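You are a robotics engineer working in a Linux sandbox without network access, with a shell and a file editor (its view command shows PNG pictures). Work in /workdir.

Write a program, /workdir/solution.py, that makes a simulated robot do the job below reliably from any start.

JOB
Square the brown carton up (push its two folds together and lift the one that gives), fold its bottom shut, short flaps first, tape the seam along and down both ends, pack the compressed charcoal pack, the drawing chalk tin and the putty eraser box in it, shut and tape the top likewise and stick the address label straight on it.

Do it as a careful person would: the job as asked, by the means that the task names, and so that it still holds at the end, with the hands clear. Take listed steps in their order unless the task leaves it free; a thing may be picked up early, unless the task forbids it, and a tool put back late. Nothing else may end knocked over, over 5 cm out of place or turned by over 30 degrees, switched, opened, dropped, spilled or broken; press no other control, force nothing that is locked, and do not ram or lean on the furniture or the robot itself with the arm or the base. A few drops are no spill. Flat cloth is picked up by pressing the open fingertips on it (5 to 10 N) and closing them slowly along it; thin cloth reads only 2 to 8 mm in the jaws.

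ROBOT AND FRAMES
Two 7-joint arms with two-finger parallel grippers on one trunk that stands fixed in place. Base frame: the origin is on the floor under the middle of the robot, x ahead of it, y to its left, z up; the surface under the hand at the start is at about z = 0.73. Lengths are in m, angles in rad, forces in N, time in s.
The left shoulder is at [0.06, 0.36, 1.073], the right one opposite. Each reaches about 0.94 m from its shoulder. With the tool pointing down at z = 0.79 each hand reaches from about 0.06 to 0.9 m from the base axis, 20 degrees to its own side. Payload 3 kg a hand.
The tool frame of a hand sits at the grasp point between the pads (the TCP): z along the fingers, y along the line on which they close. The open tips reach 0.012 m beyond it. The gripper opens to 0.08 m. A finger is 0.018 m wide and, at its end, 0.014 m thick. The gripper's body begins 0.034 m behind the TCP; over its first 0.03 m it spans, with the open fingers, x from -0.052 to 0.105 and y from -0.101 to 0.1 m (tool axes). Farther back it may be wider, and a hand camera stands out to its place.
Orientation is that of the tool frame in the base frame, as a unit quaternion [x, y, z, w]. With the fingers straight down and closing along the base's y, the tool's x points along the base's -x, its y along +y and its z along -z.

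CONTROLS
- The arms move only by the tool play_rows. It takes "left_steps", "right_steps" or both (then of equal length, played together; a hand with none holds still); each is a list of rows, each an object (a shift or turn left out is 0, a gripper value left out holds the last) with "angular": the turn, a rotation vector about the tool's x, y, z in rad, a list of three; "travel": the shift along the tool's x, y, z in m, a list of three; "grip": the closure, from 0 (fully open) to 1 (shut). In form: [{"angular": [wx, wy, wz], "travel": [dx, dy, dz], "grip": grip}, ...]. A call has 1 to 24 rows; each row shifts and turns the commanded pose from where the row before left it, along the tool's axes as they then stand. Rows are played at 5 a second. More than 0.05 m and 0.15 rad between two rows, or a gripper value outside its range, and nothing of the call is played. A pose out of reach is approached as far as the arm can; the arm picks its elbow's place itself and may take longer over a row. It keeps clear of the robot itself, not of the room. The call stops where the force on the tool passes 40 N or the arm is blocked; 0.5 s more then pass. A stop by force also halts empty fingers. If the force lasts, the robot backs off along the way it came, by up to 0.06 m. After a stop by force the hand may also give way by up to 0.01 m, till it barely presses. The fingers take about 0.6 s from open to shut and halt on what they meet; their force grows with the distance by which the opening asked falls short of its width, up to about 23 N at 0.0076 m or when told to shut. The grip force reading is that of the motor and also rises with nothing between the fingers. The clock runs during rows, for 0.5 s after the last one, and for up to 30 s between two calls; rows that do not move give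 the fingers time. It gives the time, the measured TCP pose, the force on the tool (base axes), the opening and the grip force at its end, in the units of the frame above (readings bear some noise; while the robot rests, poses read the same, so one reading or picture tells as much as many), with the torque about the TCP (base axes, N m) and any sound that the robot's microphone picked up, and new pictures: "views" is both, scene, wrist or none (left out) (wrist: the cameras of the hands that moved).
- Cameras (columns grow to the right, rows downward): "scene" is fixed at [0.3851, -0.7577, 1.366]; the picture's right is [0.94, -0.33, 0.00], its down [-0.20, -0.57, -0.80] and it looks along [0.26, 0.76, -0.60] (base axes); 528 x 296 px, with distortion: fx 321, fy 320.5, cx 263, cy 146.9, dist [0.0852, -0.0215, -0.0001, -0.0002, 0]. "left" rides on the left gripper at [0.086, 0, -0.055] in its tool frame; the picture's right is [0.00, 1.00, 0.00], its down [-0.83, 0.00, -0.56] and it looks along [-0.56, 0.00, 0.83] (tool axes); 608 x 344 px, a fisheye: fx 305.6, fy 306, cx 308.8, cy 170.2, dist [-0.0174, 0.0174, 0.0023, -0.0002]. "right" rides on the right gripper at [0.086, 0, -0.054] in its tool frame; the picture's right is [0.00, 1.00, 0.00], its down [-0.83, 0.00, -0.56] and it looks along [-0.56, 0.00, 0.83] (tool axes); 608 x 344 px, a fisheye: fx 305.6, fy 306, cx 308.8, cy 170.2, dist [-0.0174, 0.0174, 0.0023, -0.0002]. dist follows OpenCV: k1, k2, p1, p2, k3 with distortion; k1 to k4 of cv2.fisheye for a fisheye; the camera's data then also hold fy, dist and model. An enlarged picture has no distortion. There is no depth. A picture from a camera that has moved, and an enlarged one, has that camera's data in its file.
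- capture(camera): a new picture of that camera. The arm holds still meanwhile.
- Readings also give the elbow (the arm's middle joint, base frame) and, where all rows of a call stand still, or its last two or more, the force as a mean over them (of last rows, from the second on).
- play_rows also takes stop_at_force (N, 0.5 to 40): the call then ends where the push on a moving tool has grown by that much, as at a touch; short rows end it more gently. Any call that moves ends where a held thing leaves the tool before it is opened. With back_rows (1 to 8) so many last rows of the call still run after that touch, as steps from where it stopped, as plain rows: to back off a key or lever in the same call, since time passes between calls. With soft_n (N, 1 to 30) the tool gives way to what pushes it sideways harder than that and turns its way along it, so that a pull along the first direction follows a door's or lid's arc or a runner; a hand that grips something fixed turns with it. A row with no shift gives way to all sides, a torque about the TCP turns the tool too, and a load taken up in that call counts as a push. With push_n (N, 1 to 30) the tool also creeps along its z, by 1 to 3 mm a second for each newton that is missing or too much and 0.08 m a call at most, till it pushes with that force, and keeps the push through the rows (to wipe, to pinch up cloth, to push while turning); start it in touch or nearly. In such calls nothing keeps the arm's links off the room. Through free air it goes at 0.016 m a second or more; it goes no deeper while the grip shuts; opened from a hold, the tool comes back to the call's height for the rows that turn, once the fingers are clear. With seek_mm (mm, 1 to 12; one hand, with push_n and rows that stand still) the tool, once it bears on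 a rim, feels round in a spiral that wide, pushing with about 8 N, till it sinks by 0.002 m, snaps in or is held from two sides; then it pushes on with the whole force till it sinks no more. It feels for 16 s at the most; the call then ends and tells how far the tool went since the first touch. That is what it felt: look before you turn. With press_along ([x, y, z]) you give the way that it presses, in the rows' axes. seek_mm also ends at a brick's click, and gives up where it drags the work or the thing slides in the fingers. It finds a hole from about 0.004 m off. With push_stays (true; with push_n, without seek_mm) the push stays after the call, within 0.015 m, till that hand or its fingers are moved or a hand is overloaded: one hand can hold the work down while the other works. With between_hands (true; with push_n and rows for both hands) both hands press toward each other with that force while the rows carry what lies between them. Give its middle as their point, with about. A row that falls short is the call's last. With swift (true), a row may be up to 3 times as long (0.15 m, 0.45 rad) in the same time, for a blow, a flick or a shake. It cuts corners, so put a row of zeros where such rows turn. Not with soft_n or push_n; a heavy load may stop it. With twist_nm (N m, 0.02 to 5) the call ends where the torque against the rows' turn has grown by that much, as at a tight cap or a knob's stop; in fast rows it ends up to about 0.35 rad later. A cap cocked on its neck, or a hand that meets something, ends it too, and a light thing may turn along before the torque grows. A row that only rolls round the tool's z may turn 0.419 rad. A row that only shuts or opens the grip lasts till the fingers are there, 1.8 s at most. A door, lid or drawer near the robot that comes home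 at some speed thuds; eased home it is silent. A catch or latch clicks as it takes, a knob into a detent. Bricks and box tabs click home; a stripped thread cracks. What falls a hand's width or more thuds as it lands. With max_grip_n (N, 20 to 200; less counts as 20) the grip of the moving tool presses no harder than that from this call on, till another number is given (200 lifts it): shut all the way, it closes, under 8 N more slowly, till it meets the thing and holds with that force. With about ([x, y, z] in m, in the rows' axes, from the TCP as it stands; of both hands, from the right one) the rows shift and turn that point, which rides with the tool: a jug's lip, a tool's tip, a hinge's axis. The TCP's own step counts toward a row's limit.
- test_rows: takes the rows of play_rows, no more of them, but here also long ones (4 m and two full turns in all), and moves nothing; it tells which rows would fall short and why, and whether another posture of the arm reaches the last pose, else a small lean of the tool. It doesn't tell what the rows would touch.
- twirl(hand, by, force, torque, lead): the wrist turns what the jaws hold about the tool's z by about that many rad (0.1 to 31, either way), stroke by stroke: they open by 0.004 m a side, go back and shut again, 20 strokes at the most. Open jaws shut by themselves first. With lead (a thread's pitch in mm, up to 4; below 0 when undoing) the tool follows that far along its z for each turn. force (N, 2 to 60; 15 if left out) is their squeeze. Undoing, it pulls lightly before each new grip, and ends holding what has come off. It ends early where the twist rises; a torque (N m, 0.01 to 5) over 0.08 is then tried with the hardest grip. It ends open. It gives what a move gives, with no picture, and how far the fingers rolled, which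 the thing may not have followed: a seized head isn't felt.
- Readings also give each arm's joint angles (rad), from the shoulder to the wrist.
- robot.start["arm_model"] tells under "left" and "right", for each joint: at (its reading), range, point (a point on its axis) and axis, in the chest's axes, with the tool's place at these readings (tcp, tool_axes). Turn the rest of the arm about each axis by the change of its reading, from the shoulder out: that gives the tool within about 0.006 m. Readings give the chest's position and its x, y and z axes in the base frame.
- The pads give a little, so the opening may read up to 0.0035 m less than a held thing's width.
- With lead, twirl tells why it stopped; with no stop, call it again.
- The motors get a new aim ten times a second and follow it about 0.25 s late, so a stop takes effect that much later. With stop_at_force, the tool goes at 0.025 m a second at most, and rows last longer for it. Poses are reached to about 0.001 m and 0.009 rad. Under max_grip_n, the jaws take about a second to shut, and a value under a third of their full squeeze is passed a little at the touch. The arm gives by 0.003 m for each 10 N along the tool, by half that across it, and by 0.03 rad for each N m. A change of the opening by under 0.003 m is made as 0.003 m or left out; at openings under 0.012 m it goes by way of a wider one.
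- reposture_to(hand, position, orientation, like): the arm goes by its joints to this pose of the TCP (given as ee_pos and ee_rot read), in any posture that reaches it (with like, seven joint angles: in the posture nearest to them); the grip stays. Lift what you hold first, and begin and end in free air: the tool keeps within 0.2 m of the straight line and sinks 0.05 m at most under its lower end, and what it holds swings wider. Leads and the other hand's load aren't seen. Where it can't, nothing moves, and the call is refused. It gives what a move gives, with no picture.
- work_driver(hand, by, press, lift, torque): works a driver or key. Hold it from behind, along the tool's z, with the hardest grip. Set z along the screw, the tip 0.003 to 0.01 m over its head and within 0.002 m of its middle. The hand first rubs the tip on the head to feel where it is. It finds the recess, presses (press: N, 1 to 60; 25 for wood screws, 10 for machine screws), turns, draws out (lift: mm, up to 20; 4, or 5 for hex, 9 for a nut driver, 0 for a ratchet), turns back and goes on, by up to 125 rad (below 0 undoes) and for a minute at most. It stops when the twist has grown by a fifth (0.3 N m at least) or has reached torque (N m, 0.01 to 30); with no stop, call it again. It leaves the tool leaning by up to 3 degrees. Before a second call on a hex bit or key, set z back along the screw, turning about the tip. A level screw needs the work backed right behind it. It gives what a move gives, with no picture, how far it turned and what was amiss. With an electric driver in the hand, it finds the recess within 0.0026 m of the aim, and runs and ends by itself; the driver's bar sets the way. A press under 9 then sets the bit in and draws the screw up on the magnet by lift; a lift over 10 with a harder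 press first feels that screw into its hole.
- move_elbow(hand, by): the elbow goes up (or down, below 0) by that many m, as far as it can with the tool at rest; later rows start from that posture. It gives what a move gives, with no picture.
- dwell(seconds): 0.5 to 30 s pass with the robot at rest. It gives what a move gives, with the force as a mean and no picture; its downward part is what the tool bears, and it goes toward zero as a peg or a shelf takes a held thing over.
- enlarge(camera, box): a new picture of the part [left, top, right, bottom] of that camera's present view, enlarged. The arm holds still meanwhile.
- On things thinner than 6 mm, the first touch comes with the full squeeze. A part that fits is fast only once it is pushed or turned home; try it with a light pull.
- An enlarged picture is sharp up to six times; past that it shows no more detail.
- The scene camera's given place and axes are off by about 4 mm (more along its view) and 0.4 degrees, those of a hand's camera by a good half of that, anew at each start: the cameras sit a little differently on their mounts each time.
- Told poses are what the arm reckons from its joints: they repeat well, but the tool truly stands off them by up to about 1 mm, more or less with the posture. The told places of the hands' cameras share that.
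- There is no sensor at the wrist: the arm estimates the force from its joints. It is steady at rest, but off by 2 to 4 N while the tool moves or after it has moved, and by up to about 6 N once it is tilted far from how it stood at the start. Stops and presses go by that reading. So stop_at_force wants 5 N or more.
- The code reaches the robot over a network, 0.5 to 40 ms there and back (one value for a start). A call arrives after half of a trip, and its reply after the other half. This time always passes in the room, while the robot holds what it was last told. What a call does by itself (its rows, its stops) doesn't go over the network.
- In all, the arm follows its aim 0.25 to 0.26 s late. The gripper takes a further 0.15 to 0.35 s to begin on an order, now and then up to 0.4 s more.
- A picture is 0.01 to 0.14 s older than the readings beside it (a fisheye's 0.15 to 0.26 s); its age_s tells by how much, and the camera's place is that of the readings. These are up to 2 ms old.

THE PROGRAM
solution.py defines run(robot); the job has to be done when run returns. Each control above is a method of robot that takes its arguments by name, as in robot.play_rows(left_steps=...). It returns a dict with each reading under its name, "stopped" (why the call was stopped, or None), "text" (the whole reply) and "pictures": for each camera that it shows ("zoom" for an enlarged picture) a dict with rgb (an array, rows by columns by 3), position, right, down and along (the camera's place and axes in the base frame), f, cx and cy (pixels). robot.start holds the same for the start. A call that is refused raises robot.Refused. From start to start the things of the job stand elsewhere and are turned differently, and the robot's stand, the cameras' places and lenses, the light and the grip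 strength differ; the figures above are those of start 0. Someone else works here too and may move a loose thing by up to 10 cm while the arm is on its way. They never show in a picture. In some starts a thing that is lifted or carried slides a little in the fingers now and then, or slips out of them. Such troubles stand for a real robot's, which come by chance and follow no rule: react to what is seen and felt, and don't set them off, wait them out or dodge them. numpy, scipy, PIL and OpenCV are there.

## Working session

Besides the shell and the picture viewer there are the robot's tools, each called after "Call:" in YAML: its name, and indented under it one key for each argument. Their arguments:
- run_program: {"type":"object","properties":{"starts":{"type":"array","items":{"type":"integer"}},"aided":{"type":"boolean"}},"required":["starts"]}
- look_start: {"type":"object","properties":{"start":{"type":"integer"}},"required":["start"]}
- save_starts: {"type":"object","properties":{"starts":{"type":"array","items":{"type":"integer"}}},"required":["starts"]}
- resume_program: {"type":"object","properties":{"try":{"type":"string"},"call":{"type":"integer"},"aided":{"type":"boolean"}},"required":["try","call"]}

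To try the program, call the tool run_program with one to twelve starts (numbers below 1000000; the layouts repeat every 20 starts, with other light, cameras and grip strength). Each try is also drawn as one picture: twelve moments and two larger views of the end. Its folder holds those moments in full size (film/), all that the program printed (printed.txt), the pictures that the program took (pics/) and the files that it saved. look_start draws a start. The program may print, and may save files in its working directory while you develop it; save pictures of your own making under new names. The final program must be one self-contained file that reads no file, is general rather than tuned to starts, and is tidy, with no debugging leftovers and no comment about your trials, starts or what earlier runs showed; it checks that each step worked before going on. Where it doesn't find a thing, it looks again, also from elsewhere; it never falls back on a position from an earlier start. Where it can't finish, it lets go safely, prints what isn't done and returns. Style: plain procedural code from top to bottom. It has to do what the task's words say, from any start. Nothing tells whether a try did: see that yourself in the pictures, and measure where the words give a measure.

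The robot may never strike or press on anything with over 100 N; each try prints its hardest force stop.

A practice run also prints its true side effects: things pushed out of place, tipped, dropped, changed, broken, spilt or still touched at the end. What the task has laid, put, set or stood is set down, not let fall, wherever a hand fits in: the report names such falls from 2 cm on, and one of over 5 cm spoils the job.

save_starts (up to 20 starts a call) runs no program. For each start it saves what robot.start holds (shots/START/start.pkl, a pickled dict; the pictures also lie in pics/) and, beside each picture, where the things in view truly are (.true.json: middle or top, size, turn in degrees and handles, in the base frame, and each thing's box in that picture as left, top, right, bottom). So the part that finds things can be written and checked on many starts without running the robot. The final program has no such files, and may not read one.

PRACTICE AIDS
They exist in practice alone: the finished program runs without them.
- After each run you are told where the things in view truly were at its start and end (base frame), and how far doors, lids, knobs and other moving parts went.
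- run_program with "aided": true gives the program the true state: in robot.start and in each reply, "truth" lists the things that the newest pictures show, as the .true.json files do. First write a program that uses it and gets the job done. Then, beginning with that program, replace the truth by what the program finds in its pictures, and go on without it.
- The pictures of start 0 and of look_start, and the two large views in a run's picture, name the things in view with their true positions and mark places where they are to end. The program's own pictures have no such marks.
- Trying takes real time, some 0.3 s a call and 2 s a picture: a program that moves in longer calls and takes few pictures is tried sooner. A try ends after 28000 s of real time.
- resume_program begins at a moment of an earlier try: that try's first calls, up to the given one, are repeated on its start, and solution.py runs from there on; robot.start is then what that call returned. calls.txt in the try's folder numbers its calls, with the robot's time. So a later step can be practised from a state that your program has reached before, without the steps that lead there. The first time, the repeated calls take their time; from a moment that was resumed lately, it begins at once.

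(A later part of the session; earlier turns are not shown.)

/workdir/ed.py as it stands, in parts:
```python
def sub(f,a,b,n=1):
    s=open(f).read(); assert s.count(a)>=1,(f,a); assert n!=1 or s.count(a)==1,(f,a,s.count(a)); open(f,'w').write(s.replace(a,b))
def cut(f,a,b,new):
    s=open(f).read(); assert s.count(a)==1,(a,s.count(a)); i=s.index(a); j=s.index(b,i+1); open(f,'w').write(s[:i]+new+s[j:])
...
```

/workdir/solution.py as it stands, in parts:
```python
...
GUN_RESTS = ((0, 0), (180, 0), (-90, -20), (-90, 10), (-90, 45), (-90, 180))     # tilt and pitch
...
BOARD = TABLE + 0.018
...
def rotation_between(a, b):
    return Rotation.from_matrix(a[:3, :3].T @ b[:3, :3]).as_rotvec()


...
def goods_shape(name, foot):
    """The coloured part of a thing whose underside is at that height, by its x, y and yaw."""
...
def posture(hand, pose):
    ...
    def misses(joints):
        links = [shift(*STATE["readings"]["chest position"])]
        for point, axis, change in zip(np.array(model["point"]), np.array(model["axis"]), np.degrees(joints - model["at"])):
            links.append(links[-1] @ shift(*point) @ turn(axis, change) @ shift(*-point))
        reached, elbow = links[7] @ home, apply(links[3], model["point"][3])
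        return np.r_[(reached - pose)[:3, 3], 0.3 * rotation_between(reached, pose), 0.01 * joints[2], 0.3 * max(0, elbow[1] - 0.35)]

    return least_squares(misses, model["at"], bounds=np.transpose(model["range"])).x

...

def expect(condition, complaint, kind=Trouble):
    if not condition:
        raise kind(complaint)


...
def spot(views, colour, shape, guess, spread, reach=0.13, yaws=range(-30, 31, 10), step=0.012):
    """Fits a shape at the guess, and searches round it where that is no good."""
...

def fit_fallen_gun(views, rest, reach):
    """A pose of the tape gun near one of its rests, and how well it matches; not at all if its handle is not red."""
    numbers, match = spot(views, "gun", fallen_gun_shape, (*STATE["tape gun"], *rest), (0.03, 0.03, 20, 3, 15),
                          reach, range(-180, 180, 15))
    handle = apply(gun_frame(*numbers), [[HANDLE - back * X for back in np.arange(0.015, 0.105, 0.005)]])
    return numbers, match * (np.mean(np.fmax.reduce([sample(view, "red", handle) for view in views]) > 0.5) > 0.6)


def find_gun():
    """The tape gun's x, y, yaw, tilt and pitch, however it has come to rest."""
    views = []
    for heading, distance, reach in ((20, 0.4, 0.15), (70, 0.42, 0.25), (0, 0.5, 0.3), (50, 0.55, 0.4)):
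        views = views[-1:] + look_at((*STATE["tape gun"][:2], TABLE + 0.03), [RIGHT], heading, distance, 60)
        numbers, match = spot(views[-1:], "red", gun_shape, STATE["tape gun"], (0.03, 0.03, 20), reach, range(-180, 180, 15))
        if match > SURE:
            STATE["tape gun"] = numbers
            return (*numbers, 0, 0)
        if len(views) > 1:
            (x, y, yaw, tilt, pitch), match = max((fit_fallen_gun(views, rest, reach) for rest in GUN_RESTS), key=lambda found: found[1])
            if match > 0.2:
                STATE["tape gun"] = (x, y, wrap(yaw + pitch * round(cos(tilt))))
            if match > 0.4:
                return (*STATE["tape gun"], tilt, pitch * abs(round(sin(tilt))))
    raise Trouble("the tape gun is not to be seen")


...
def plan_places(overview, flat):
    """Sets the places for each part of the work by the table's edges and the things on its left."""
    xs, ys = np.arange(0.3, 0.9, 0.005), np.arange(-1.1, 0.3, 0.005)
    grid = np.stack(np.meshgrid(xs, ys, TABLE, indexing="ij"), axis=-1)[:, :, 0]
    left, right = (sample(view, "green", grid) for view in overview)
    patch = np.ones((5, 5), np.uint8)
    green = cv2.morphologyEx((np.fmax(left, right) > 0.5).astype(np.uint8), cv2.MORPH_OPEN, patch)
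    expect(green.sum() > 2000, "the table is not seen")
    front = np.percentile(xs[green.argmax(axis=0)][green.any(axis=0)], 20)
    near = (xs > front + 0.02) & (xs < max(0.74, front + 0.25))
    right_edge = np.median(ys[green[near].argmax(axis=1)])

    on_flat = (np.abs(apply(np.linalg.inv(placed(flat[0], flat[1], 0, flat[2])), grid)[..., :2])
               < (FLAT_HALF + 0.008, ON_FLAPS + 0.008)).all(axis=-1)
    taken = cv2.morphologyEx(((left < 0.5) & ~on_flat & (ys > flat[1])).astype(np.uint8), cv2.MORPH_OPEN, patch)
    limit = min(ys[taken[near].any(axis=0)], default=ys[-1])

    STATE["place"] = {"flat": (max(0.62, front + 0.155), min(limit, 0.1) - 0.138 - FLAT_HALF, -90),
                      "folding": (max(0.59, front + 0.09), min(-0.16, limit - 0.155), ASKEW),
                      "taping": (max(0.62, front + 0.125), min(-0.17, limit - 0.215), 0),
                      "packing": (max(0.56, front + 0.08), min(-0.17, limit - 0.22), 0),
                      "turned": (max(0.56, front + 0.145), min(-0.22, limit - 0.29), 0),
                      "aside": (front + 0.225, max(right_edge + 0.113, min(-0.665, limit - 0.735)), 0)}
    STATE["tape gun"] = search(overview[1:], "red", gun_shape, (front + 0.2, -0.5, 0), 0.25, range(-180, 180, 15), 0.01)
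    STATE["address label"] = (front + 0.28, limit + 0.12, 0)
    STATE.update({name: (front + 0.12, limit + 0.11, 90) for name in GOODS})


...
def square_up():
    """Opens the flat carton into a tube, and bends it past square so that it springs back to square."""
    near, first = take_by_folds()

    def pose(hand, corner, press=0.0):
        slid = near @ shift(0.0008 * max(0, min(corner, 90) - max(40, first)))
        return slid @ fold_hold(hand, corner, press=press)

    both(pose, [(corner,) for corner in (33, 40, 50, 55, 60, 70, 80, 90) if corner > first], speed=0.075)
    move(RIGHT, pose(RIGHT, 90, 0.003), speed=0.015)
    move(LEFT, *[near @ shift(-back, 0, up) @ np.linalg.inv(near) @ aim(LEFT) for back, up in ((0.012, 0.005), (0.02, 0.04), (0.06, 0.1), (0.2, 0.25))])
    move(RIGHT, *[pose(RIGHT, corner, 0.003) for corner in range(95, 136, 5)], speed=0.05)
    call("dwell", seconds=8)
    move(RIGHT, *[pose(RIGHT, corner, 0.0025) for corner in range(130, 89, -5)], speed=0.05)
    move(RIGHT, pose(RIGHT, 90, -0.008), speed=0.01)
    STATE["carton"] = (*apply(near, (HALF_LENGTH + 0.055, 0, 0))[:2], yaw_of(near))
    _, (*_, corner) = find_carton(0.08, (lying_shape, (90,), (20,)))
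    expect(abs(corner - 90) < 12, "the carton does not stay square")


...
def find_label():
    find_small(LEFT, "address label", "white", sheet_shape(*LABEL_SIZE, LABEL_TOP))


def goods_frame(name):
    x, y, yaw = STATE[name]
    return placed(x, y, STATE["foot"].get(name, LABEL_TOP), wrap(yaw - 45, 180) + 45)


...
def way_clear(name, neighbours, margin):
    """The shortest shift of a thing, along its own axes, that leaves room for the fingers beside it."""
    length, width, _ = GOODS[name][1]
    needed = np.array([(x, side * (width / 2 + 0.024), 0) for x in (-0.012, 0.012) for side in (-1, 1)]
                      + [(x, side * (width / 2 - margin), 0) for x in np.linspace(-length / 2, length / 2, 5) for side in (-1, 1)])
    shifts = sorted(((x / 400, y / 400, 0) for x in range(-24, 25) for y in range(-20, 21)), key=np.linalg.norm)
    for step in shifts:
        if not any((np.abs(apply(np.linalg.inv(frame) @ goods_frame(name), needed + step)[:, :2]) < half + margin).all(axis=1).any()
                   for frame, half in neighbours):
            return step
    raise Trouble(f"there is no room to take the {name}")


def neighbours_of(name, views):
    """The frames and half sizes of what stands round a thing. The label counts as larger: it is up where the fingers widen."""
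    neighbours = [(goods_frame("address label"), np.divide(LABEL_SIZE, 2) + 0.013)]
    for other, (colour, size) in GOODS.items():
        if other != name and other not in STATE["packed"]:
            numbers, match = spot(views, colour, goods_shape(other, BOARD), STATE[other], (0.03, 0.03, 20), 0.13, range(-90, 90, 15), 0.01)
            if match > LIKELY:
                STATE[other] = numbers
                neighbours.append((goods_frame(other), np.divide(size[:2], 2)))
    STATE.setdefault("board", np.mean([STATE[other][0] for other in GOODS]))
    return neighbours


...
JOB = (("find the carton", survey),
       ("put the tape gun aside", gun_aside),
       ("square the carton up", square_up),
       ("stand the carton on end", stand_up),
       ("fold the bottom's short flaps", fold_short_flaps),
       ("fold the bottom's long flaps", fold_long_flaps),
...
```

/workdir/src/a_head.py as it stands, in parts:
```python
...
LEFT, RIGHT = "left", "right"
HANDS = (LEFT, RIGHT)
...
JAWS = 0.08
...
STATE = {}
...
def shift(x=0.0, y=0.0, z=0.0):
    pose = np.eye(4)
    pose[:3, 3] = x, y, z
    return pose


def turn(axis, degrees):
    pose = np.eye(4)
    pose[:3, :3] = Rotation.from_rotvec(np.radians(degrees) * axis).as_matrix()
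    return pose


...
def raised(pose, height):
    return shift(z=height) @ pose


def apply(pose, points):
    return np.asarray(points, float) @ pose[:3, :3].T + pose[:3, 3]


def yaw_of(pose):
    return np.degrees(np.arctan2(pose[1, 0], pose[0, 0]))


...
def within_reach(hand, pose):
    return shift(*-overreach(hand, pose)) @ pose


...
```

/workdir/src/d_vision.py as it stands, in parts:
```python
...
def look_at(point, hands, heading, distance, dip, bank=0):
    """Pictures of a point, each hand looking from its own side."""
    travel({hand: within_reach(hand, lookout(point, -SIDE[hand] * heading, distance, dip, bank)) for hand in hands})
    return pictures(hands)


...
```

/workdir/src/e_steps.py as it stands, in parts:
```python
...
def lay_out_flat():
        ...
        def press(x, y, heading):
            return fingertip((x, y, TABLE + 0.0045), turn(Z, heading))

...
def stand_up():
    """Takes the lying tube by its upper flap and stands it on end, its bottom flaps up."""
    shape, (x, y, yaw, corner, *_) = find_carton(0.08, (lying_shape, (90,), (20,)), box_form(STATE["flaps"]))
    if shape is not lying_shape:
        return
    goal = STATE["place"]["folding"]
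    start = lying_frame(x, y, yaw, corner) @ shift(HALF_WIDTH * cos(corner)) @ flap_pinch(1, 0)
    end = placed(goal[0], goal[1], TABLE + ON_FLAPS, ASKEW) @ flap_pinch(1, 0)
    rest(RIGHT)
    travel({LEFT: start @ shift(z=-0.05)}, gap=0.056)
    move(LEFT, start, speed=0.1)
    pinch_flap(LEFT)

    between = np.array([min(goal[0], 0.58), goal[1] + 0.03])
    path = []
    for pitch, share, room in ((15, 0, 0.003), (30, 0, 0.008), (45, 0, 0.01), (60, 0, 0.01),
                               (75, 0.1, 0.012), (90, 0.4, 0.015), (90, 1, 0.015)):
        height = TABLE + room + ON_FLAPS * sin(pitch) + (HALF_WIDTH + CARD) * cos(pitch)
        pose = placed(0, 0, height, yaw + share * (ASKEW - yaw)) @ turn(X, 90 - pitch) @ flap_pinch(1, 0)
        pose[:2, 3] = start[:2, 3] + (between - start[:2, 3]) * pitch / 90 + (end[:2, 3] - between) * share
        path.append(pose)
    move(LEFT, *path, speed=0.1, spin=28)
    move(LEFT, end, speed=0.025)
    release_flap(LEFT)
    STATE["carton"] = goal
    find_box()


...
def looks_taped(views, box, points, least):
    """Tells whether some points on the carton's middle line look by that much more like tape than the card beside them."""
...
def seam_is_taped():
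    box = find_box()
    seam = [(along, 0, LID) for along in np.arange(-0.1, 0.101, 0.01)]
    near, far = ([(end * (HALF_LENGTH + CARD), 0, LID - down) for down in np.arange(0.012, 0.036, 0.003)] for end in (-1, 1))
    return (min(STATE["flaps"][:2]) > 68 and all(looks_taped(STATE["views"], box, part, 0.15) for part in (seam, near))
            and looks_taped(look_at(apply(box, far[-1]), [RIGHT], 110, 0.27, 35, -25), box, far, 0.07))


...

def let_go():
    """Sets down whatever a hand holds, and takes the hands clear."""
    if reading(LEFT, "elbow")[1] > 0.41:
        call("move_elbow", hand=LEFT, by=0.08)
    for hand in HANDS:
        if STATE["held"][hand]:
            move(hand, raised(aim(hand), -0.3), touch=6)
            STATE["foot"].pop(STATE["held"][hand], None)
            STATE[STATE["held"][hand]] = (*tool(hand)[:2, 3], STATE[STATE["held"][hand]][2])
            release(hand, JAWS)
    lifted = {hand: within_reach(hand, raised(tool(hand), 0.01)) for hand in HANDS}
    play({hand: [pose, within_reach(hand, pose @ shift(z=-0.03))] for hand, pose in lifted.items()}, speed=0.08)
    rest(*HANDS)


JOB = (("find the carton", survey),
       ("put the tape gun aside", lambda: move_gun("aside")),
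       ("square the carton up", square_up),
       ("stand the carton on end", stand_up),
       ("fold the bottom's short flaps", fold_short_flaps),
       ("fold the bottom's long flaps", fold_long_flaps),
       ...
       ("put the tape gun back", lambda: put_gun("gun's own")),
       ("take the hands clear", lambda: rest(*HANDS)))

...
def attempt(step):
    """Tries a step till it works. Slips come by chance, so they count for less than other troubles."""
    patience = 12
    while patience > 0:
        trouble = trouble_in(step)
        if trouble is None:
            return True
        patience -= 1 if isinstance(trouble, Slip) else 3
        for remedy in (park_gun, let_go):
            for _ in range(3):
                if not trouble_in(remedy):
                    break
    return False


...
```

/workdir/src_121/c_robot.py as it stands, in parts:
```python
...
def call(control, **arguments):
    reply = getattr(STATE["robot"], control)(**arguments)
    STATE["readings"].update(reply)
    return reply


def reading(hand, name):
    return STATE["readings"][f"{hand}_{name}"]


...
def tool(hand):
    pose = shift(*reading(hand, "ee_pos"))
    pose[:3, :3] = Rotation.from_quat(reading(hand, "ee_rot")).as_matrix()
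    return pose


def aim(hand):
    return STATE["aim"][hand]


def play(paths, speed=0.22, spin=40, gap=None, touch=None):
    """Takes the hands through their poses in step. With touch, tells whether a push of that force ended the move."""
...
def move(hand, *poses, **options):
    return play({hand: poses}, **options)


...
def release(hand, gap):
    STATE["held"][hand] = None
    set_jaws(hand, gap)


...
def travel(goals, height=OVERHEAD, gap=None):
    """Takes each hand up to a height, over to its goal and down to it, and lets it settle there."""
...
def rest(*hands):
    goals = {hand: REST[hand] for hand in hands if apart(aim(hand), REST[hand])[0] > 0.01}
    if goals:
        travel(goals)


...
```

```bash
cd /workdir; cat src/z_dbg.py; cat mk.py; cat ed.py; cp fallback_112.py solution.py
```

```text
# ================================================================ development only
import pickle, base64, time, traceback
np.set_printoptions(suppress=True, linewidth=170, precision=3)
import builtins
ARM_MODEL={'left': {'at': [0.12863, 0.07767, 0.09966, 2.02284, -0.00942, 1.04161, 0.23335], 'range': [[-2.86234, 2.86234], [-1.72788, 1.72788], [-2.86234, 2.86234], [0.10472, 3.03687], [-2.86234, 2.86234], [-0.57596, 3.12414], [-3.64774, 2.07694]], 'point': [[0.06, 0.36, 0.0], [0.06, 0.36, 0.0], [0.0843, 0.3569, 0.315], [0.1644, 0.3382, 0.3087], [0.5277, 0.2529, 0.186], [0.5277, 0.2529, 0.186], [0.6133, 0.2327, 0.079]], 'axis': [[0.0, 0.0, -1.0], [0.1283, 0.9917, 0.0], [-0.0769, 0.01, -0.997], [0.226, 0.9741, -0.0077], [-0.8399, 0.1989, 0.5049], [0.2307, 0.973, 0.0004], [-0.0001, -0.0004, 1.0]], 'slides': [False, False, False, False, False, False, False], 'tcp': [0.6133, 0.2327, -0.021], 'tool_axes': [[-1.0, -0.0006, -0.0001], [-0.0006, 1.0, 0.0004], [0.0001, 0.0004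, -1.0]]}, 'right': {'at': [0.08063, 0.05061, 0.06475, 2.00311, -0.00401, 1.08786, 0.14643], 'range': [[-2.86234, 2.86234], [-1.72788, 1.72788], [-2.86234, 2.86234], [0.10472, 3.03687], [-2.86234, 2.86234], [-0.57596, 3.12414], [-3.64774, 2.07694]], 'point': [[0.06, -0.36, 0.0], [0.06, -0.36, 0.0], [0.0759, -0.3587, 0.3156], [0.1574, -0.3468, 0.3114], [0.5318, -0.2916, 0.2063], [0.5318, -0.2916, 0.2063], [0.6189, -0.2787, 0.0993]], 'axis': [[0.0, 0.0, 1.0], [-0.0805, 0.9968, 0.0], [0.0504, 0.0041, 0.9987], [-0.1449, 0.9894, 0.0033], [0.8762, 0.1298, -0.4642], [-0.1467, 0.9892, -0.0002], [0.0003, -0.0002, -1.0]], 'slides': [False, False, False, False, False, False, False], 'tcp': [0.6189, -0.2787, -0.0007], 'tool_axes': [[-1.0, -0.0008, -0.0003], [-0.0008, 1.0, -0.0002], [0.0003, -0.0002, -1.0]]}}
_dbgf = open('dbg.txt', 'w')
def print(*a):
    t = ' '.join(str(x) for x in a); _dbgf.write(t + '\n'); _dbgf.flush()
    if t.startswith(('Trouble', 'Not done', 'The carton is', 'Traceback', 'end #', '!')): builtins.print(('[%s #%d] ' % (DBG.get('step'), DBG['n']) + t)[:900 if t.startswith('Traceback') else 170])
DBG = {'n': FIRST_CALL, 'T': {}, 'fresh': {}, 'k': 0, 'log': []}
_call, _make_view, _fit, _attempt, _begin, _run, _spot, _plan, _play = call, make_view, fit, attempt, begin, run, spot, plan_places, play
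SHORT = {'brown': 'brown carton', 'red': 'red tape gun', 'gun': 'red tape gun', 'print': 'compressed charcoal pack', 'teal': 'drawing chalk tin', 'yellow': 'putty eraser box', 'white': 'address label'}
def note(r):
    tr = r.get('truth')
    if tr:
        tr = tr['things'] if isinstance(tr, dict) else tr
        DBG['fresh'] = {t['name']: t for t in tr}; DBG['T'].update(DBG['fresh'])
def call(control, **a):
    r = _call(control, **a); DBG['n'] += 1; note(r)
    extra = [l for l in r['text'].split('\n') if l and not l.startswith(('stops so far', 'hardest press', 'time', 'left_', 'right_', 'chest', 'left joints', 'right joints', 'truth'))]
    import sys
    f = sys._getframe(1); names = []
    while f and len(names) < 3:
        if f.f_code.co_name not in ('play', 'move', 'both', '<listcomp>', '<lambda>', 'attempt', 'trouble_in', 'run', '<genexpr>'): f.f_code.co_name == "call" or names.append("%s:%d" % (f.f_code.co_name, f.f_lineno))
        f = f.f_back
    DBG['log'].append('%d t%.0f %s %s | %s | %s | %s' % (DBG['n'], r.get('time', 0), control[:4], '<'.join(names[:2]), ' '.join('%s%s F%s o%.4f E%s' % (h[0].upper(), reading(h, 'ee_pos'), reading(h, 'contact_force'), reading(h, 'opening'), np.round(reading(h, 'elbow'), 2)) for h in HANDS if control == 'dwell' or h + '_steps' in a or a.get('hand') == h), angles(), ' '.join(extra)[:200]))
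    if extra and 'stop_at_force' not in a and control != 'capture': print('   #%d' % DBG['n'], names[0], ' '.join(extra)[:160])
    return r
def angles():
    T = DBG['fresh']; c = T.get('brown carton')
    s = ' '.join(''.join(w[0] for w in k.split()[2:]) + '=%.0f' % t['now'] for k, t in sorted(T.items()) if 'now' in t and abs(t['now']) > 1.5 and 'back wall' not in k and 'right wall' not in k)
    return s + (' c%s y%.0f t%.0f' % (c['centre'], c['yaw'], c['tilt']) if c else '')
def make_view(hand, picture, tool, opening):
    v = _make_view(hand, picture, tool, opening); DBG['k'] += 1; v['id'] = DBG['n']
    p = {k: x for k, x in picture.items() if k != 'rgb'}
    pickle.dump(dict(hand=hand, picture=p, tool=tool, opening=opening, truth=DBG['fresh'], mount=STATE['mount'], green=dict(STATE['green'])), open('view%03d.pkl' % DBG['n'], 'wb'))
    return v
def true_pose(colour, shape):
    T = DBG['fresh']; t = T.get(SHORT[colour])
    if not t: return None
    x, y, a = *t['centre'][:2], t['yaw']
    if colour in ('red', 'gun'): return x + 0.0355 * cos(a) - 0.0085 * sin(a), y + 0.0355 * sin(a) + 0.0085 * cos(a), a
    if colour == 'white': return x, y, a + 90
    if shape is flat_shape: return x + 0.08 * cos(a), y + 0.08 * sin(a), a
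    if shape in (standing_shape, upright_shape):
        b = T.get('brown carton back wall')
        return b and ((x + b['centre'][0]) / 2, (y + b['centre'][1]) / 2, a)
    return x, y, a
def fit(views, colour, shape, guess, spread, mounts=False):
    t0 = time.process_time(); n, q = _fit(views, colour, shape, guess, spread, mounts); t = true_pose(colour, shape)
    print('  fit %s %s %s q%.2f (%.3f %.3f %.1f)%s%s' % (views[0].get('id'), colour, getattr(shape, '__name__', '')[:4].strip('<lam') if colour != 'brown' else shape.__name__[:4], q, *n[:3], ' ' + str(np.round(n[3:]).astype(int)) if len(n) > 3 and not mounts else '',
          ' err %.1f %.1f %.1f' % ((n[0] - t[0]) * 1000, (n[1] - t[1]) * 1000, wrap(n[2] - t[2], 180)) if t else ''), angles().split(' c[')[0] if len(n) > 3 and t and not mounts else '')
    if mounts: print('  mounts', (n[3:].reshape(2, 6) * [1000, 1000, 1000, 1, 1, 1]).round(1).tolist())
    return n, q
def plan_places(*a):
    _plan(*a); print('  places', {k: tuple(round(float(x), 3) for x in v[:2]) for k, v in STATE['place'].items()})
def begin(robot):
    robot.start.setdefault('arm_model', ARM_MODEL)
    _begin(robot); note(robot.start)
    if RESUME: STATE.update(pickle.loads(base64.b64decode(RESUME)))
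    if RESUME and RESYNC: STATE['aim'] = {h: tool(h) for h in HANDS}
class Stop(Exception): pass
def attempt(step, *a, **k):
    index = DBG['step'] = DBG.get('step', -1) + 1
    if index is not None:
        if index < FIRST: return True
        if index > LAST: raise Stop()
        pickle.dump({k: v for k, v in STATE.items() if k not in ('robot', 'readings', 'views', 'heard')}, open('state_%02d_%d.pkl' % (index, DBG['n']), 'wb'))
        print('== %d %s  #%d t%.0f' % (index, JOB[index][0], DBG['n'], STATE['readings']['time']))
    return _attempt(step, *a, **k)
def run(robot):
    try: _run(robot)
    except Stop: pickle.dump({k: v for k, v in STATE.items() if k not in ('robot', 'readings', 'views', 'heard')}, open('state_%02d_%d.pkl' % (LAST + 1, DBG['n']), 'wb'))
    except Exception: print(traceback.format_exc())
    print('end #%d t%.0f cpu %.0f' % (DBG['n'], STATE['readings']['time'], time.process_time()))
    open('log.txt', 'w').write('\n'.join(DBG['log']) + '\n')

# ---- fault injection: INJECT = {'gun': [row numbers of successive carries], 'goods': [...]} or 'random'
INJECT = globals().get('INJECT')
_call2, _seize, _pow, _cut, _pinch_gun = call, seize, press_on_wall, cut_tape, pinch_gun
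def seize(hand, name, *a):
    ok = _seize(hand, name, *a); DBG['air'] = None
    import sys
    if ok and INJECT and name != 'carton' and sys._getframe(1).f_code.co_name in ('take_gun', 'take_goods') and sys._getframe(2).f_code.co_name in ('run_gun', 'pack'):
        kind = 'gun' if name == 'tape gun' else 'goods'
        if 'plan' not in DBG:
            rng = np.random.default_rng(int(abs(STATE['robot'].start['left_ee_pos'][0]) * 1e4 + np.asarray(STATE['robot'].start.get('pictures', {}).get('left', {}).get('rgb', [0])).sum() % 9973))
            DBG['plan'] = {k: list(v(rng) if callable(v) else v) for k, v in INJECT.items()}
            print('! plan', DBG['plan'])
        if DBG['plan'].get(kind): DBG['air'] = DBG['plan'][kind].pop(0) or None
    return ok
def press_on_wall(*a):
    DBG['air'] = None
    return _pow(*a)
def call(control, **a):
    hand = next((h for h in HANDS if STATE['held'][h]), None)
    rows = a.get(f'{hand}_steps')
    if not (DBG.get('air') and rows) or 'grip' in rows[0] or 'stop_at_force' in a: return _call2(control, **a)
    if DBG['air'] > len(rows):
        DBG['air'] -= len(rows); return _call2(control, **a)
    i = DBG['air'] - 1; DBG['air'] = None
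    a = {k: [dict(r) for r in v[:i + 4]] for k, v in a.items()}
    a[f'{hand}_steps'][i]['grip'] = max(0, 1 - (STATE['width'][hand] + 0.014) / JAWS)
    r = dict(_call2(control, **a)); _call2('dwell', seconds=0.5)
    print('! dropped', STATE['held'][hand], np.round(tool(hand)[:3, 3], 2))
    r['stopped'] = 'stopped in row 1: the held thing left the tool'; r['text'] += r['stopped']
    return r
#!/usr/bin/env python3
# mk.py final | mk.py [last] | mk.py resume <try> <first> [last]
import sys,glob,base64,os
src=''.join(open(f'/workdir/src/{f}.py').read() for f in ('a_head','b_shapes','c_robot','d_vision','e_steps'))
a=sys.argv[1:]
if a[:1]==['final']: src=''.join(l for l in src.splitlines(True) if not l.rstrip().endswith('# dbg'))
if a[:1]!=['final']:
    first,last,call,res=0,99,0,None
    if a[:1]==['resume']:
        first=int(a[2]); f=glob.glob(f'/workdir/runs/{a[1]}*/state_{first:02d}_*.pkl'); assert len(f)==1,f; f=f[0]
        call=int(f[:-4].split('_')[-1]); res=base64.b64encode(open(f,'rb').read()).decode(); last=int(a[3]) if a[3:] else 99
        print('resume',f.split('/')[-2],'call',call)
    elif a: last=int(a[0])
    src+=f'\n\nFIRST,LAST,FIRST_CALL,RESYNC,RESUME={first},{last},{call},False,{res!r}\nINJECT={os.environ.get("INJECT")}\n'+open('/workdir/src/z_dbg.py').read()
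open('/workdir/solution.py','w').write(src); compile(src,'solution.py','exec')
def sub(f,a,b,n=1):
    s=open(f).read(); assert s.count(a)>=1,(f,a); assert n!=1 or s.count(a)==1,(f,a,s.count(a)); open(f,'w').write(s.replace(a,b))
def cut(f,a,b,new):
    s=open(f).read(); assert s.count(a)==1,(a,s.count(a)); i=s.index(a); j=s.index(b,i+1); open(f,'w').write(s[:i]+new+s[j:])
A,B,C,D,S=('/workdir/src/%s.py'%n for n in ('a_head','b_shapes','c_robot','d_vision','e_steps'))
```

```bash
cd /workdir; ls runs | tail -20; cat lg; d=$(ls -d runs/126*231*); grep -n "places\|Trouble\|==" $d/dbg.txt | head -30; grep -n "stand_up\|let_go" $d/log.txt | cut -c1-330 | head -30
```

```text
121_start143
121_start144
121_start145
122_start143
123_start143
124_start143
125_start134
125_start139
125_start142
125_start143
125_start146
125_start203
126_start220
126_start222
126_start223
126_start225
126_start227
126_start231
126_start233
126_start236
#!/bin/sh
# lg <try> <from> <to> [pattern]: compact log
awk -v a=$2 -v b=$3 '$1>=a && $1<=b' /workdir/runs/$1*/log.txt | grep -v ' capt ' | grep -E "${4:-.}" | sed 's/E\[[^]]*\]//g; s/<[a-z<][^|]*//; s/; the commanded pose.*//; s/, /,/g; s/  */ /g; s/ play / /; s/stops so far: [0-9]*//' | cut -c1-250
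1:== 0 find the carton  #0 t0
7:  places {'flat': (0.62, -0.353), 'folding': (0.59, -0.18), 'taping': (0.62, -0.24), 'packing': (0.56, -0.245), 'turned': (0.575, -0.315), 'aside': (0.655, -0.76)}
8:== 1 put the tape gun aside  #10 t14
11:== 2 square the carton up  #25 t39
15:== 3 stand the carton on end  #60 t108
18:Trouble: a pose is out of reach
20:Trouble: a pose is out of reach
22:Trouble: a pose is out of reach
24:Trouble: a pose is out of reach
27:Trouble: a pose is out of reach
29:Trouble: a pose is out of reach
31:Trouble: a pose is out of reach
33:Trouble: a pose is out of reach
36:Trouble: a pose is out of reach
38:Trouble: a pose is out of reach
40:Trouble: a pose is out of reach
42:Trouble: a pose is out of reach
45:Trouble: a pose is out of reach
47:Trouble: a pose is out of reach
49:Trouble: a pose is out of reach
51:Trouble: a pose is out of reach
66:66 t118 play travel:488<stand_up:1002 | L[0.4611, -0.2907, 1.0499] F[3.2, 1.6, -4.1] o0.0559 E[0.12 0.12 1.28] | lw=92 c[0.621, -0.317, 0.732] y-90 t0 | left hand out of reach, approached as far as the arm can: row 12 (row 12: the arm would meet the other arm; short by 0.008 m and 0.087 rad)
67:67 t119 play let_go:1605<<module>:74 | L[0.4611, -0.2908, 1.0548] F[4.4, 1.1, -4.4] o0.0559 E[0.12 0.12 1.29] R[0.4801, -0.5799, 1.1094] F[-0.7, 0.6, -0.8] o0.0500 E[ 0.07 -0.35  1.4 ] | lw=92 c[0.621, -0.317, 0.732] y-90 t0 | left hand out of reach, approached as far as the arm can: row 1 (row 1: the arm would meet the other
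68:68 t120 play let_go:1605<<module>:74 | L[0.4613, -0.2911, 1.0558] F[3.4, 1.3, -4.9] o0.0559 E[0.12 0.12 1.29] R[0.4799, -0.5798, 1.1188] F[-0.5, -0.3, 0.1] o0.0500 E[ 0.07 -0.35  1.4 ] | lw=92 c[0.621, -0.317, 0.732] y-90 t0 | left hand out of reach, approached as far as the arm can: row 1 (row 1: the arm would meet the other
69:69 t121 play let_go:1605<<module>:74 | L[0.4612, -0.2911, 1.0569] F[3.3, 1.7, -4.9] o0.0559 E[0.12 0.12 1.29] R[0.4801, -0.5798, 1.1296] F[-0.2, 1.1, -0.4] o0.0500 E[ 0.06 -0.35  1.4 ] | lw=92 c[0.621, -0.317, 0.732] y-90 t0 | left hand out of reach, approached as far as the arm can: row 1 (row 1: the arm would meet the other
74:74 t131 play travel:488<stand_up:1002 | L[0.4615, -0.2912, 1.0494] F[2.7, 1.3, -3.4] o0.0559 E[0.12 0.12 1.28] | lw=92 c[0.621, -0.317, 0.732] y-90 t0 | left hand out of reach, approached as far as the arm can: row 12 (row 12: the arm would meet the other arm; short by 0.008 m and 0.087 rad)
75:75 t132 play let_go:1605<<module>:74 | L[0.4616, -0.2912, 1.0542] F[2.6, 1.1, -4.5] o0.0559 E[0.12 0.12 1.28] R[0.4794, -0.5802, 1.1096] F[0.2, 0.5, 0.2] o0.0500 E[ 0.07 -0.35  1.4 ] | lw=92 c[0.621, -0.317, 0.732] y-90 t0 | left hand out of reach, approached as far as the arm can: row 1 (row 1: the arm would meet the other a
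76:76 t132 play let_go:1605<<module>:74 | L[0.4618, -0.2913, 1.0552] F[2.9, 1.7, -4.2] o0.0559 E[0.12 0.12 1.29] R[0.4796, -0.5802, 1.1199] F[0.4, -0.1, 0.4] o0.0500 E[ 0.06 -0.35  1.4 ] | lw=92 c[0.621, -0.317, 0.732] y-90 t0 | left hand out of reach, approached as far as the arm can: row 1 (row 1: the arm would meet the other 
77:77 t133 play let_go:1605<<module>:74 | L[0.4615, -0.2912, 1.0565] F[2.8, 1.5, -3.8] o0.0559 E[0.12 0.12 1.29] R[0.4794, -0.5805, 1.1306] F[0.0, 0.3, 0.2] o0.0500 E[ 0.06 -0.35  1.4 ] | lw=92 c[0.621, -0.317, 0.732] y-90 t0 | left hand out of reach, approached as far as the arm can: row 1 (row 1: the arm would meet the other a
82:82 t143 play travel:488<stand_up:1002 | L[0.4608, -0.2903, 1.0489] F[4.0, 1.7, -3.2] o0.0559 E[0.12 0.12 1.28] | lw=92 c[0.621, -0.317, 0.732] y-90 t0 | left hand out of reach, approached as far as the arm can: row 12 (row 12: the arm would meet the other arm; short by 0.009 m and 0.087 rad)
83:83 t144 play let_go:1605<<module>:74 | L[0.4612, -0.29, 1.0515] F[3.4, 1.8, -4.2] o0.0559 E[0.12 0.12 1.29] R[0.4799, -0.5795, 1.1099] F[0.4, -0.2, 0.2] o0.0500 E[ 0.07 -0.35  1.4 ] | lw=92 c[0.621, -0.317, 0.732] y-90 t0 | left hand out of reach, approached as far as the arm can: row 1 (row 1: the arm would meet the other ar
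84:84 t144 play let_go:1605<<module>:74 | L[0.4612, -0.2898, 1.0523] F[3.7, 1.4, -4.6] o0.0559 E[0.12 0.12 1.29] R[0.4799, -0.5797, 1.1204] F[-0.6, -0.1, 0.3] o0.0500 E[ 0.06 -0.35  1.4 ] | lw=92 c[0.621, -0.317, 0.732] y-90 t0 | left hand out of reach, approached as far as the arm can: row 1 (row 1: the arm would meet the other
85:85 t145 play let_go:1605<<module>:74 | L[0.4611, -0.2901, 1.0538] F[4.4, 1.3, -4.3] o0.0559 E[0.12 0.12 1.29] R[0.4799, -0.5797, 1.13] F[-1.0, 0.8, -0.8] o0.0500 E[ 0.06 -0.35  1.4 ] | lw=92 c[0.621, -0.317, 0.732] y-90 t0 | left hand out of reach, approached as far as the arm can: row 1 (row 1: the arm would meet the other a
90:90 t155 play travel:488<stand_up:1002 | L[0.4617, -0.2901, 1.0498] F[4.0, 1.7, -4.3] o0.0559 E[0.12 0.12 1.29] | lw=92 c[0.621, -0.317, 0.732] y-90 t0 | left hand out of reach, approached as far as the arm can: row 12 (row 12: the arm would meet the other arm; short by 0.01 m and 0.105 rad)
91:91 t156 play let_go:1605<<module>:74 | L[0.461, -0.2897, 1.055] F[3.5, 2.3, -4.1] o0.0559 E[0.12 0.12 1.29] R[0.4799, -0.5804, 1.1097] F[-0.9, 0.6, 0.1] o0.0500 E[ 0.07 -0.35  1.4 ] | lw=92 c[0.621, -0.317, 0.732] y-90 t0 | left hand out of reach, approached as far as the arm can: row 1 (row 1: the arm would meet the other ar
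92:92 t157 play let_go:1605<<module>:74 | L[0.4612, -0.2895, 1.0648] F[2.8, 1.1, -3.6] o0.0559 E[0.12 0.13 1.29] R[0.4795, -0.5802, 1.1343] F[-0.7, 0.5, -0.2] o0.0500 E[ 0.06 -0.35  1.4 ] | lw=92 c[0.621, -0.317, 0.732] y-90 t0 | left hand out of reach, approached as far as the arm can: row 2 (row 2: the arm would meet the other
93:93 t158 play let_go:1605<<module>:74 | L[0.4604, -0.2888, 1.075] F[3.9, 1.0, -4.8] o0.0559 E[0.12 0.13 1.29] R[0.4798, -0.5803, 1.1597] F[-0.2, 0.3, -0.7] o0.0500 E[ 0.06 -0.35  1.4 ] | lw=92 c[0.621, -0.317, 0.732] y-90 t0 | left hand out of reach, approached as far as the arm can: row 2 (row 2: the arm would meet the other 
```

```bash
cd /workdir; for d in runs/111* runs/125* runs/126*; do echo -n "$d "; grep -h "places" $d/dbg.txt | cut -c10-200; done; cat kin.py | head -60
```

```text
runs/111_start112 {'flat': (0.62, -0.338), 'folding': (0.59, -0.165), 'taping': (0.62, -0.225), 'packing': (0.56, -0.23), 'turned': (0.56, -0.3), 'aside': (0.6, -0.745)}
runs/111_start113 {'flat': (0.62, -0.293), 'folding': (0.59, -0.16), 'taping': (0.62, -0.18), 'packing': (0.56, -0.185), 'turned': (0.56, -0.255), 'aside': (0.6, -0.7)}
runs/111_start114 {'flat': (0.63, -0.228), 'folding': (0.59, -0.16), 'taping': (0.62, -0.17), 'packing': (0.56, -0.17), 'turned': (0.62, -0.22), 'aside': (0.7, -0.665)}
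runs/111_start115 {'flat': (0.635, -0.333), 'folding': (0.59, -0.16), 'taping': (0.62, -0.22), 'packing': (0.56, -0.225), 'turned': (0.625, -0.295), 'aside': (0.705, -0.74)}
runs/111_start116 {'flat': (0.63, -0.343), 'folding': (0.59, -0.17), 'taping': (0.62, -0.23), 'packing': (0.56, -0.235), 'turned': (0.62, -0.305), 'aside': (0.7, -0.75)}
runs/111_start117 {'flat': (0.62, -0.283), 'folding': (0.59, -0.16), 'taping': (0.62, -0.17), 'packing': (0.56, -0.175), 'turned': (0.56, -0.245), 'aside': (0.6, -0.69)}
runs/111_start118 {'flat': (0.62, -0.243), 'folding': (0.59, -0.16), 'taping': (0.62, -0.17), 'packing': (0.56, -0.17), 'turned': (0.565, -0.22), 'aside': (0.645, -0.665)}
runs/111_start119 {'flat': (0.63, -0.228), 'folding': (0.59, -0.16), 'taping': (0.62, -0.17), 'packing': (0.56, -0.17), 'turned': (0.62, -0.22), 'aside': (0.7, -0.662)}
runs/111_start120 {'flat': (0.62, -0.288), 'folding': (0.59, -0.16), 'taping': (0.62, -0.175), 'packing': (0.56, -0.18), 'turned': (0.57, -0.25), 'aside': (0.65, -0.695)}
runs/111_start121 {'flat': (0.62, -0.228), 'folding': (0.59, -0.16), 'taping': (0.62, -0.17), 'packing': (0.56, -0.17), 'turned': (0.57, -0.22), 'aside': (0.65, -0.657)}
runs/111_start122 {'flat': (0.68, -0.278), 'folding': (0.615, -0.16), 'taping': (0.65, -0.17), 'packing': (0.605, -0.17), 'turned': (0.67, -0.24), 'aside': (0.75, -0.685)}
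runs/111_start123 {'flat': (0.62, -0.323), 'folding': (0.59, -0.16), 'taping': (0.62, -0.21), 'packing': (0.56, -0.215), 'turned': (0.56, -0.285), 'aside': (0.605, -0.73)}
runs/125_start134 {'flat': (0.635, -0.228), 'folding': (0.59, -0.16), 'taping': (0.62, -0.17), 'packing': (0.56, -0.17), 'turned': (0.625, -0.22), 'aside': (0.705, -0.665)}
runs/125_start139 {'flat': (0.635, -0.228), 'folding': (0.59, -0.16), 'taping': (0.62, -0.17), 'packing': (0.56, -0.17), 'turned': (0.625, -0.22), 'aside': (0.705, -0.657)}
runs/125_start142 {'flat': (0.685, -0.283), 'folding': (0.62, -0.16), 'taping': (0.655, -0.17), 'packing': (0.61, -0.175), 'turned': (0.675, -0.245), 'aside': (0.755, -0.69)}
runs/125_start143 {'flat': (0.62, -0.323), 'folding': (0.59, -0.16), 'taping': (0.62, -0.21), 'packing': (0.56, -0.215), 'turned': (0.56, -0.285), 'aside': (0.605, -0.73)}
runs/125_start146 {'flat': (0.62, -0.328), 'folding': (0.59, -0.16), 'taping': (0.62, -0.215), 'packing': (0.56, -0.22), 'turned': (0.57, -0.29), 'aside': (0.65, -0.735)}
runs/125_start203 {'flat': (0.62, -0.323), 'folding': (0.59, -0.16), 'taping': (0.62, -0.21), 'packing': (0.56, -0.215), 'turned': (0.56, -0.285), 'aside': (0.6, -0.73)}
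runs/126_start220 {'flat': (0.62, -0.288), 'folding': (0.59, -0.16), 'taping': (0.62, -0.175), 'packing': (0.56, -0.18), 'turned': (0.575, -0.25), 'aside': (0.655, -0.695)}
runs/126_start222 {'flat': (0.68, -0.278), 'folding': (0.615, -0.16), 'taping': (0.65, -0.17), 'packing': (0.605, -0.17), 'turned': (0.67, -0.24), 'aside': (0.75, -0.685)}
runs/126_start223 {'flat': (0.62, -0.328), 'folding': (0.59, -0.16), 'taping': (0.62, -0.215), 'packing': (0.56, -0.22), 'turned': (0.56, -0.29), 'aside': (0.6, -0.735)}
runs/126_start225 {'flat': (0.63, -0.268), 'folding': (0.59, -0.16), 'taping': (0.62, -0.17), 'packing': (0.56, -0.17), 'turned': (0.62, -0.23), 'aside': (0.7, -0.675)}
runs/126_start227 {'flat': (0.62, -0.333), 'folding': (0.59, -0.16), 'taping': (0.62, -0.22), 'packing': (0.56, -0.225), 'turned': (0.56, -0.295), 'aside': (0.6, -0.74)}
runs/126_start231 {'flat': (0.62, -0.353), 'folding': (0.59, -0.18), 'taping': (0.62, -0.24), 'packing': (0.56, -0.245), 'turned': (0.575, -0.315), 'aside': (0.655, -0.76)}
runs/126_start233 {'flat': (0.62, -0.293), 'folding': (0.59, -0.16), 'taping': (0.62, -0.18), 'packing': (0.56, -0.185), 'turned': (0.56, -0.255), 'aside': (0.6, -0.7)}
runs/126_start236 {'flat': (0.63, -0.343), 'folding': (0.59, -0.17), 'taping': (0.62, -0.23), 'packing': (0.56, -0.235), 'turned': (0.62, -0.305), 'aside': (0.7, -0.75)}
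import numpy as np, cam
from scipy.spatial.transform import Rotation as Rot
st=cam.load('/workdir/shots/14/start.pkl'); M=st['arm_model']; CH=np.array(st['chest position'])
def rot(a,t):
    K=np.array([[0,-a[2],a[1]],[a[2],0,-a[0]],[-a[1],a[0],0]]); return np.eye(3)+np.sin(t)*K+(1-np.cos(t))*K@K
def fk(h,q):
    m=M[h]; R=np.eye(3); t=np.zeros(3); P=[];A=[]
    for i in range(7):
        a=np.array(m['axis'][i]); a/=np.linalg.norm(a); p=np.array(m['point'][i])
        P.append(R@p+t+CH); A.append(R@a)
        Q=rot(a,q[i]-m['at'][i]); t=t+R@(p-Q@p); R=R@Q
    return R@np.array(m['tcp'])+t+CH, R@np.array(m['tool_axes']).T, np.array(P), np.array(A)
def ik(h,p,R,q,n=40):
    rg=np.array(M[h]['range']); mid=rg.mean(1); half=(rg[:,1]-rg[:,0])/2; q=np.array(q,float)
    for k in range(n):
        t,Q,P,A=fk(h,q); e=np.r_[p-t,0.3*Rot.from_matrix(R@Q.T).as_rotvec()]
        J=np.vstack([np.cross(A,t-P).T,0.3*A.T]); Ji=J.T@np.linalg.inv(J@J.T+1e-4*np.eye(6))
        u=(q-mid)/half; g=-0.3*u**5-0.02*(q-np.array(M[h]['at']))*np.array([0,0,1,0,0,0,0])
        d=Ji@e+((np.eye(7)-Ji@J)@g if k<n-6 else 0); d*=min(1,0.2/(np.abs(d).max()+1e-9))
        q=np.clip(q+d,rg[:,0],rg[:,1])
    t,Q,P,A=fk(h,q)
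    return q,np.linalg.norm(p-t)+0.3*Rot.from_matrix(R@Q.T).magnitude(),np.minimum(q-rg[:,0],rg[:,1]-q).min()
def follow(h,poses,q=None,show=True):
    q=np.array(M[h]['at']) if q is None else q; p0,R0,_,_=fk(h,q); worst=0; mm=9
    for p,R in poses:
        rv=Rot.from_matrix(R0.T@R).as_rotvec(); n=int(max(np.linalg.norm(p-p0)/0.08,np.linalg.norm(rv)/0.25))+1
        for i in range(1,n+1): q,e,m=ik(h,p0+(p-p0)*i/n,R0@Rot.from_rotvec(rv*i/n).as_matrix(),q,14 if i<n else 30)
        p0,R0=p,R; worst=max(worst,e); mm=min(mm,m)
        if show: P=fk(h,q)[2]; print(h[0],p.round(2),'err %.3f marg %.2f'%(e,m),q.round(2),'wrist',P[4].round(2),'elb',P[3].round(2))
    return q,worst,mm
```

```bash
cd /workdir; cp -r src src_126; python3 - <<'EOF'
from ed import *
sub(S,"""    travel({LEFT: start @ shift(z=-0.05)}, gap=0.056)
    move(LEFT, start, speed=0.1)
""","""    travel({LEFT: start @ shift(0.08, 0, -0.05)}, gap=0.056)      # comes down clear of the right shoulder
    move(LEFT, start @ shift(z=-0.05), start, speed=0.1)
""")
sub(S,"TABLE + 0.0045), turn(Z, heading))","TABLE + 0.0065), turn(Z, heading))")
sub(S,"""    return (min(STATE["flaps"][:2]) > 68 and all(looks_taped(STATE["views"], box, part, 0.15) for part in (seam, near))
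            and looks_taped(look_at(apply(box, far[-1]), [RIGHT], 110, 0.27, 35, -25), box, far, 0.07))
""","""    return (min(STATE["flaps"][:2]) > 68 and all(looks_taped(STATE["views"], box, part, 0.15) for part in (seam, near))
            and looks_taped(look_at(apply(box, far[-1]), [RIGHT], 120 + yaw_of(box), 0.25, 35, -30), box, far, 0.07))
""")
cut(S,"def let_go():","JOB = (",'''def let_go():
    """Sets down whatever a hand holds, and backs the hands off."""
    if reading(LEFT, "elbow")[1] > 0.41:
        call("move_elbow", hand=LEFT, by=0.08)
    for hand in HANDS:
        name = STATE["held"][hand]
        if name:
            move(hand, raised(aim(hand), -0.3), touch=6)
            STATE["foot"].pop(name, None)
            STATE[name] = (*tool(hand)[:2, 3], STATE[name][2])
            release(hand, JAWS)
    lifted = {hand: within_reach(hand, raised(tool(hand), 0.01)) for hand in HANDS}
    play({hand: [pose, within_reach(hand, pose @ shift(z=-0.03))] for hand, pose in lifted.items()}, speed=0.08)


def clear_hands():
    rest(*HANDS)


''')
sub(S,'("take the hands clear", lambda: rest(*HANDS)))','("take the hands clear", clear_hands))')
sub(S,"for remedy in (park_gun, let_go):","for remedy in (park_gun, let_go, clear_hands):")
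EOF
grep -n "rest(\*HANDS)" src/e_steps.py; awk 'length>130 {print FILENAME": "FNR": "length}' src/[a-e]*.py
```

```text
728:    rest(*HANDS)
817:    rest(*HANDS)
src/c_robot.py: 121: 133
src/d_vision.py: 266: 137
src/e_steps.py: 190: 152
src/e_steps.py: 438: 166
src/e_steps.py: 605: 131
src/e_steps.py: 608: 132
src/e_steps.py: 619: 139
```

```bash
cd /workdir; python3 - <<'EOF'
from ed import *
sub(S,"    rest(*HANDS)\n    find_label()","    clear_hands()\n    find_label()")
sub(S,'''def clear_hands():
    rest(*HANDS)


JOB''','JOB')
sub(C,'''def expect(condition''','''def clear_hands():
    rest(*HANDS)


def expect(condition''')
sub(C,"""        return np.r_[(reached - pose)[:3, 3], 0.3 * rotation_between(reached, pose), 0.01 * joints[2], 0.3 * max(0, elbow[1] - 0.35)]
""","""        return np.r_[(reached - pose)[:3, 3], 0.3 * rotation_between(reached, pose),
                     0.01 * joints[2], 0.3 * max(0, elbow[1] - 0.35)]
""")
sub(D,"""            (x, y, yaw, tilt, pitch), match = max((fit_fallen_gun(views, rest, reach) for rest in GUN_RESTS), key=lambda found: found[1])
""","""            fits = [fit_fallen_gun(views, lie, reach) for lie in GUN_RESTS]
            (x, y, yaw, tilt, pitch), match = max(fits, key=lambda found: found[1])
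""")
sub(D,"def fit_fallen_gun(views, rest, reach):","def fit_fallen_gun(views, lie, reach):")
sub(D,'(*STATE["tape gun"], *rest), (0.03','(*STATE["tape gun"], *lie), (0.03')
sub(S,"""    move(LEFT, *[near @ shift(-back, 0, up) @ np.linalg.inv(near) @ aim(LEFT) for back, up in ((0.012, 0.005), (0.02, 0.04), (0.06, 0.1), (0.2, 0.25))])
""","""    way_out = ((0.012, 0.005), (0.02, 0.04), (0.06, 0.1), (0.2, 0.25))
    move(LEFT, *[shift(*up * Z - back * near[:3, 0]) @ aim(LEFT) for back, up in way_out])
""")
sub(S,"""    needed = np.array([(x, side * (width / 2 + 0.024), 0) for x in (-0.012, 0.012) for side in (-1, 1)]
                      + [(x, side * (width / 2 - margin), 0) for x in np.linspace(-length / 2, length / 2, 5) for side in (-1, 1)])
""","""    fingers = [(x, width / 2 + 0.024) for x in (-0.012, 0.012)]
    edges = [(x, width / 2 - margin) for x in np.linspace(-length / 2, length / 2, 5)]
    needed = np.array([(x, side * y, 0) for x, y in fingers + edges for side in (-1, 1)])
""")
sub(S,"""        if not any((np.abs(apply(np.linalg.inv(frame) @ goods_frame(name), needed + step)[:, :2]) < half + margin).all(axis=1).any()
                   for frame, half in neighbours):
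""","""        points = apply(goods_frame(name), needed + step)
        if not any((np.abs(apply(np.linalg.inv(frame), points)[:, :2]) < half + margin).all(axis=1).any()
                   for frame, half in neighbours):
""")
sub(S,"""            numbers, match = spot(views, colour, goods_shape(other, BOARD), STATE[other], (0.03, 0.03, 20), 0.13, range(-90, 90, 15), 0.01)
""","""            numbers, match = spot(views, colour, goods_shape(other, BOARD), STATE[other], (0.03, 0.03, 20),
                                  0.13, range(-90, 90, 15), 0.01)
""")
# dbg: margin stress
sub(S,"""    STATE["place"] = {"flat":""","""    front, limit = front + globals().get("STRESS", (0, 0))[0], limit + globals().get("STRESS", (0, 0))[1]  # dbg
    STATE["place"] = {"flat":""")
sub('mk.py',"""\\nINJECT={os.environ.get("INJECT")}\\n'""","""\\nINJECT={os.environ.get("INJECT")}\\nSTRESS={os.environ.get("STRESS","(0,0)")}\\n'""")
EOF
awk 'length>130 {print FILENAME": "FNR": "length}' src/[a-e]*.py; STRESS="(0.012,-0.015)" python3 mk.py; grep -n "^STRESS" solution.py
```

```text
src/e_steps.py: 440: 166
1684:STRESS=(0.012,-0.015)
```

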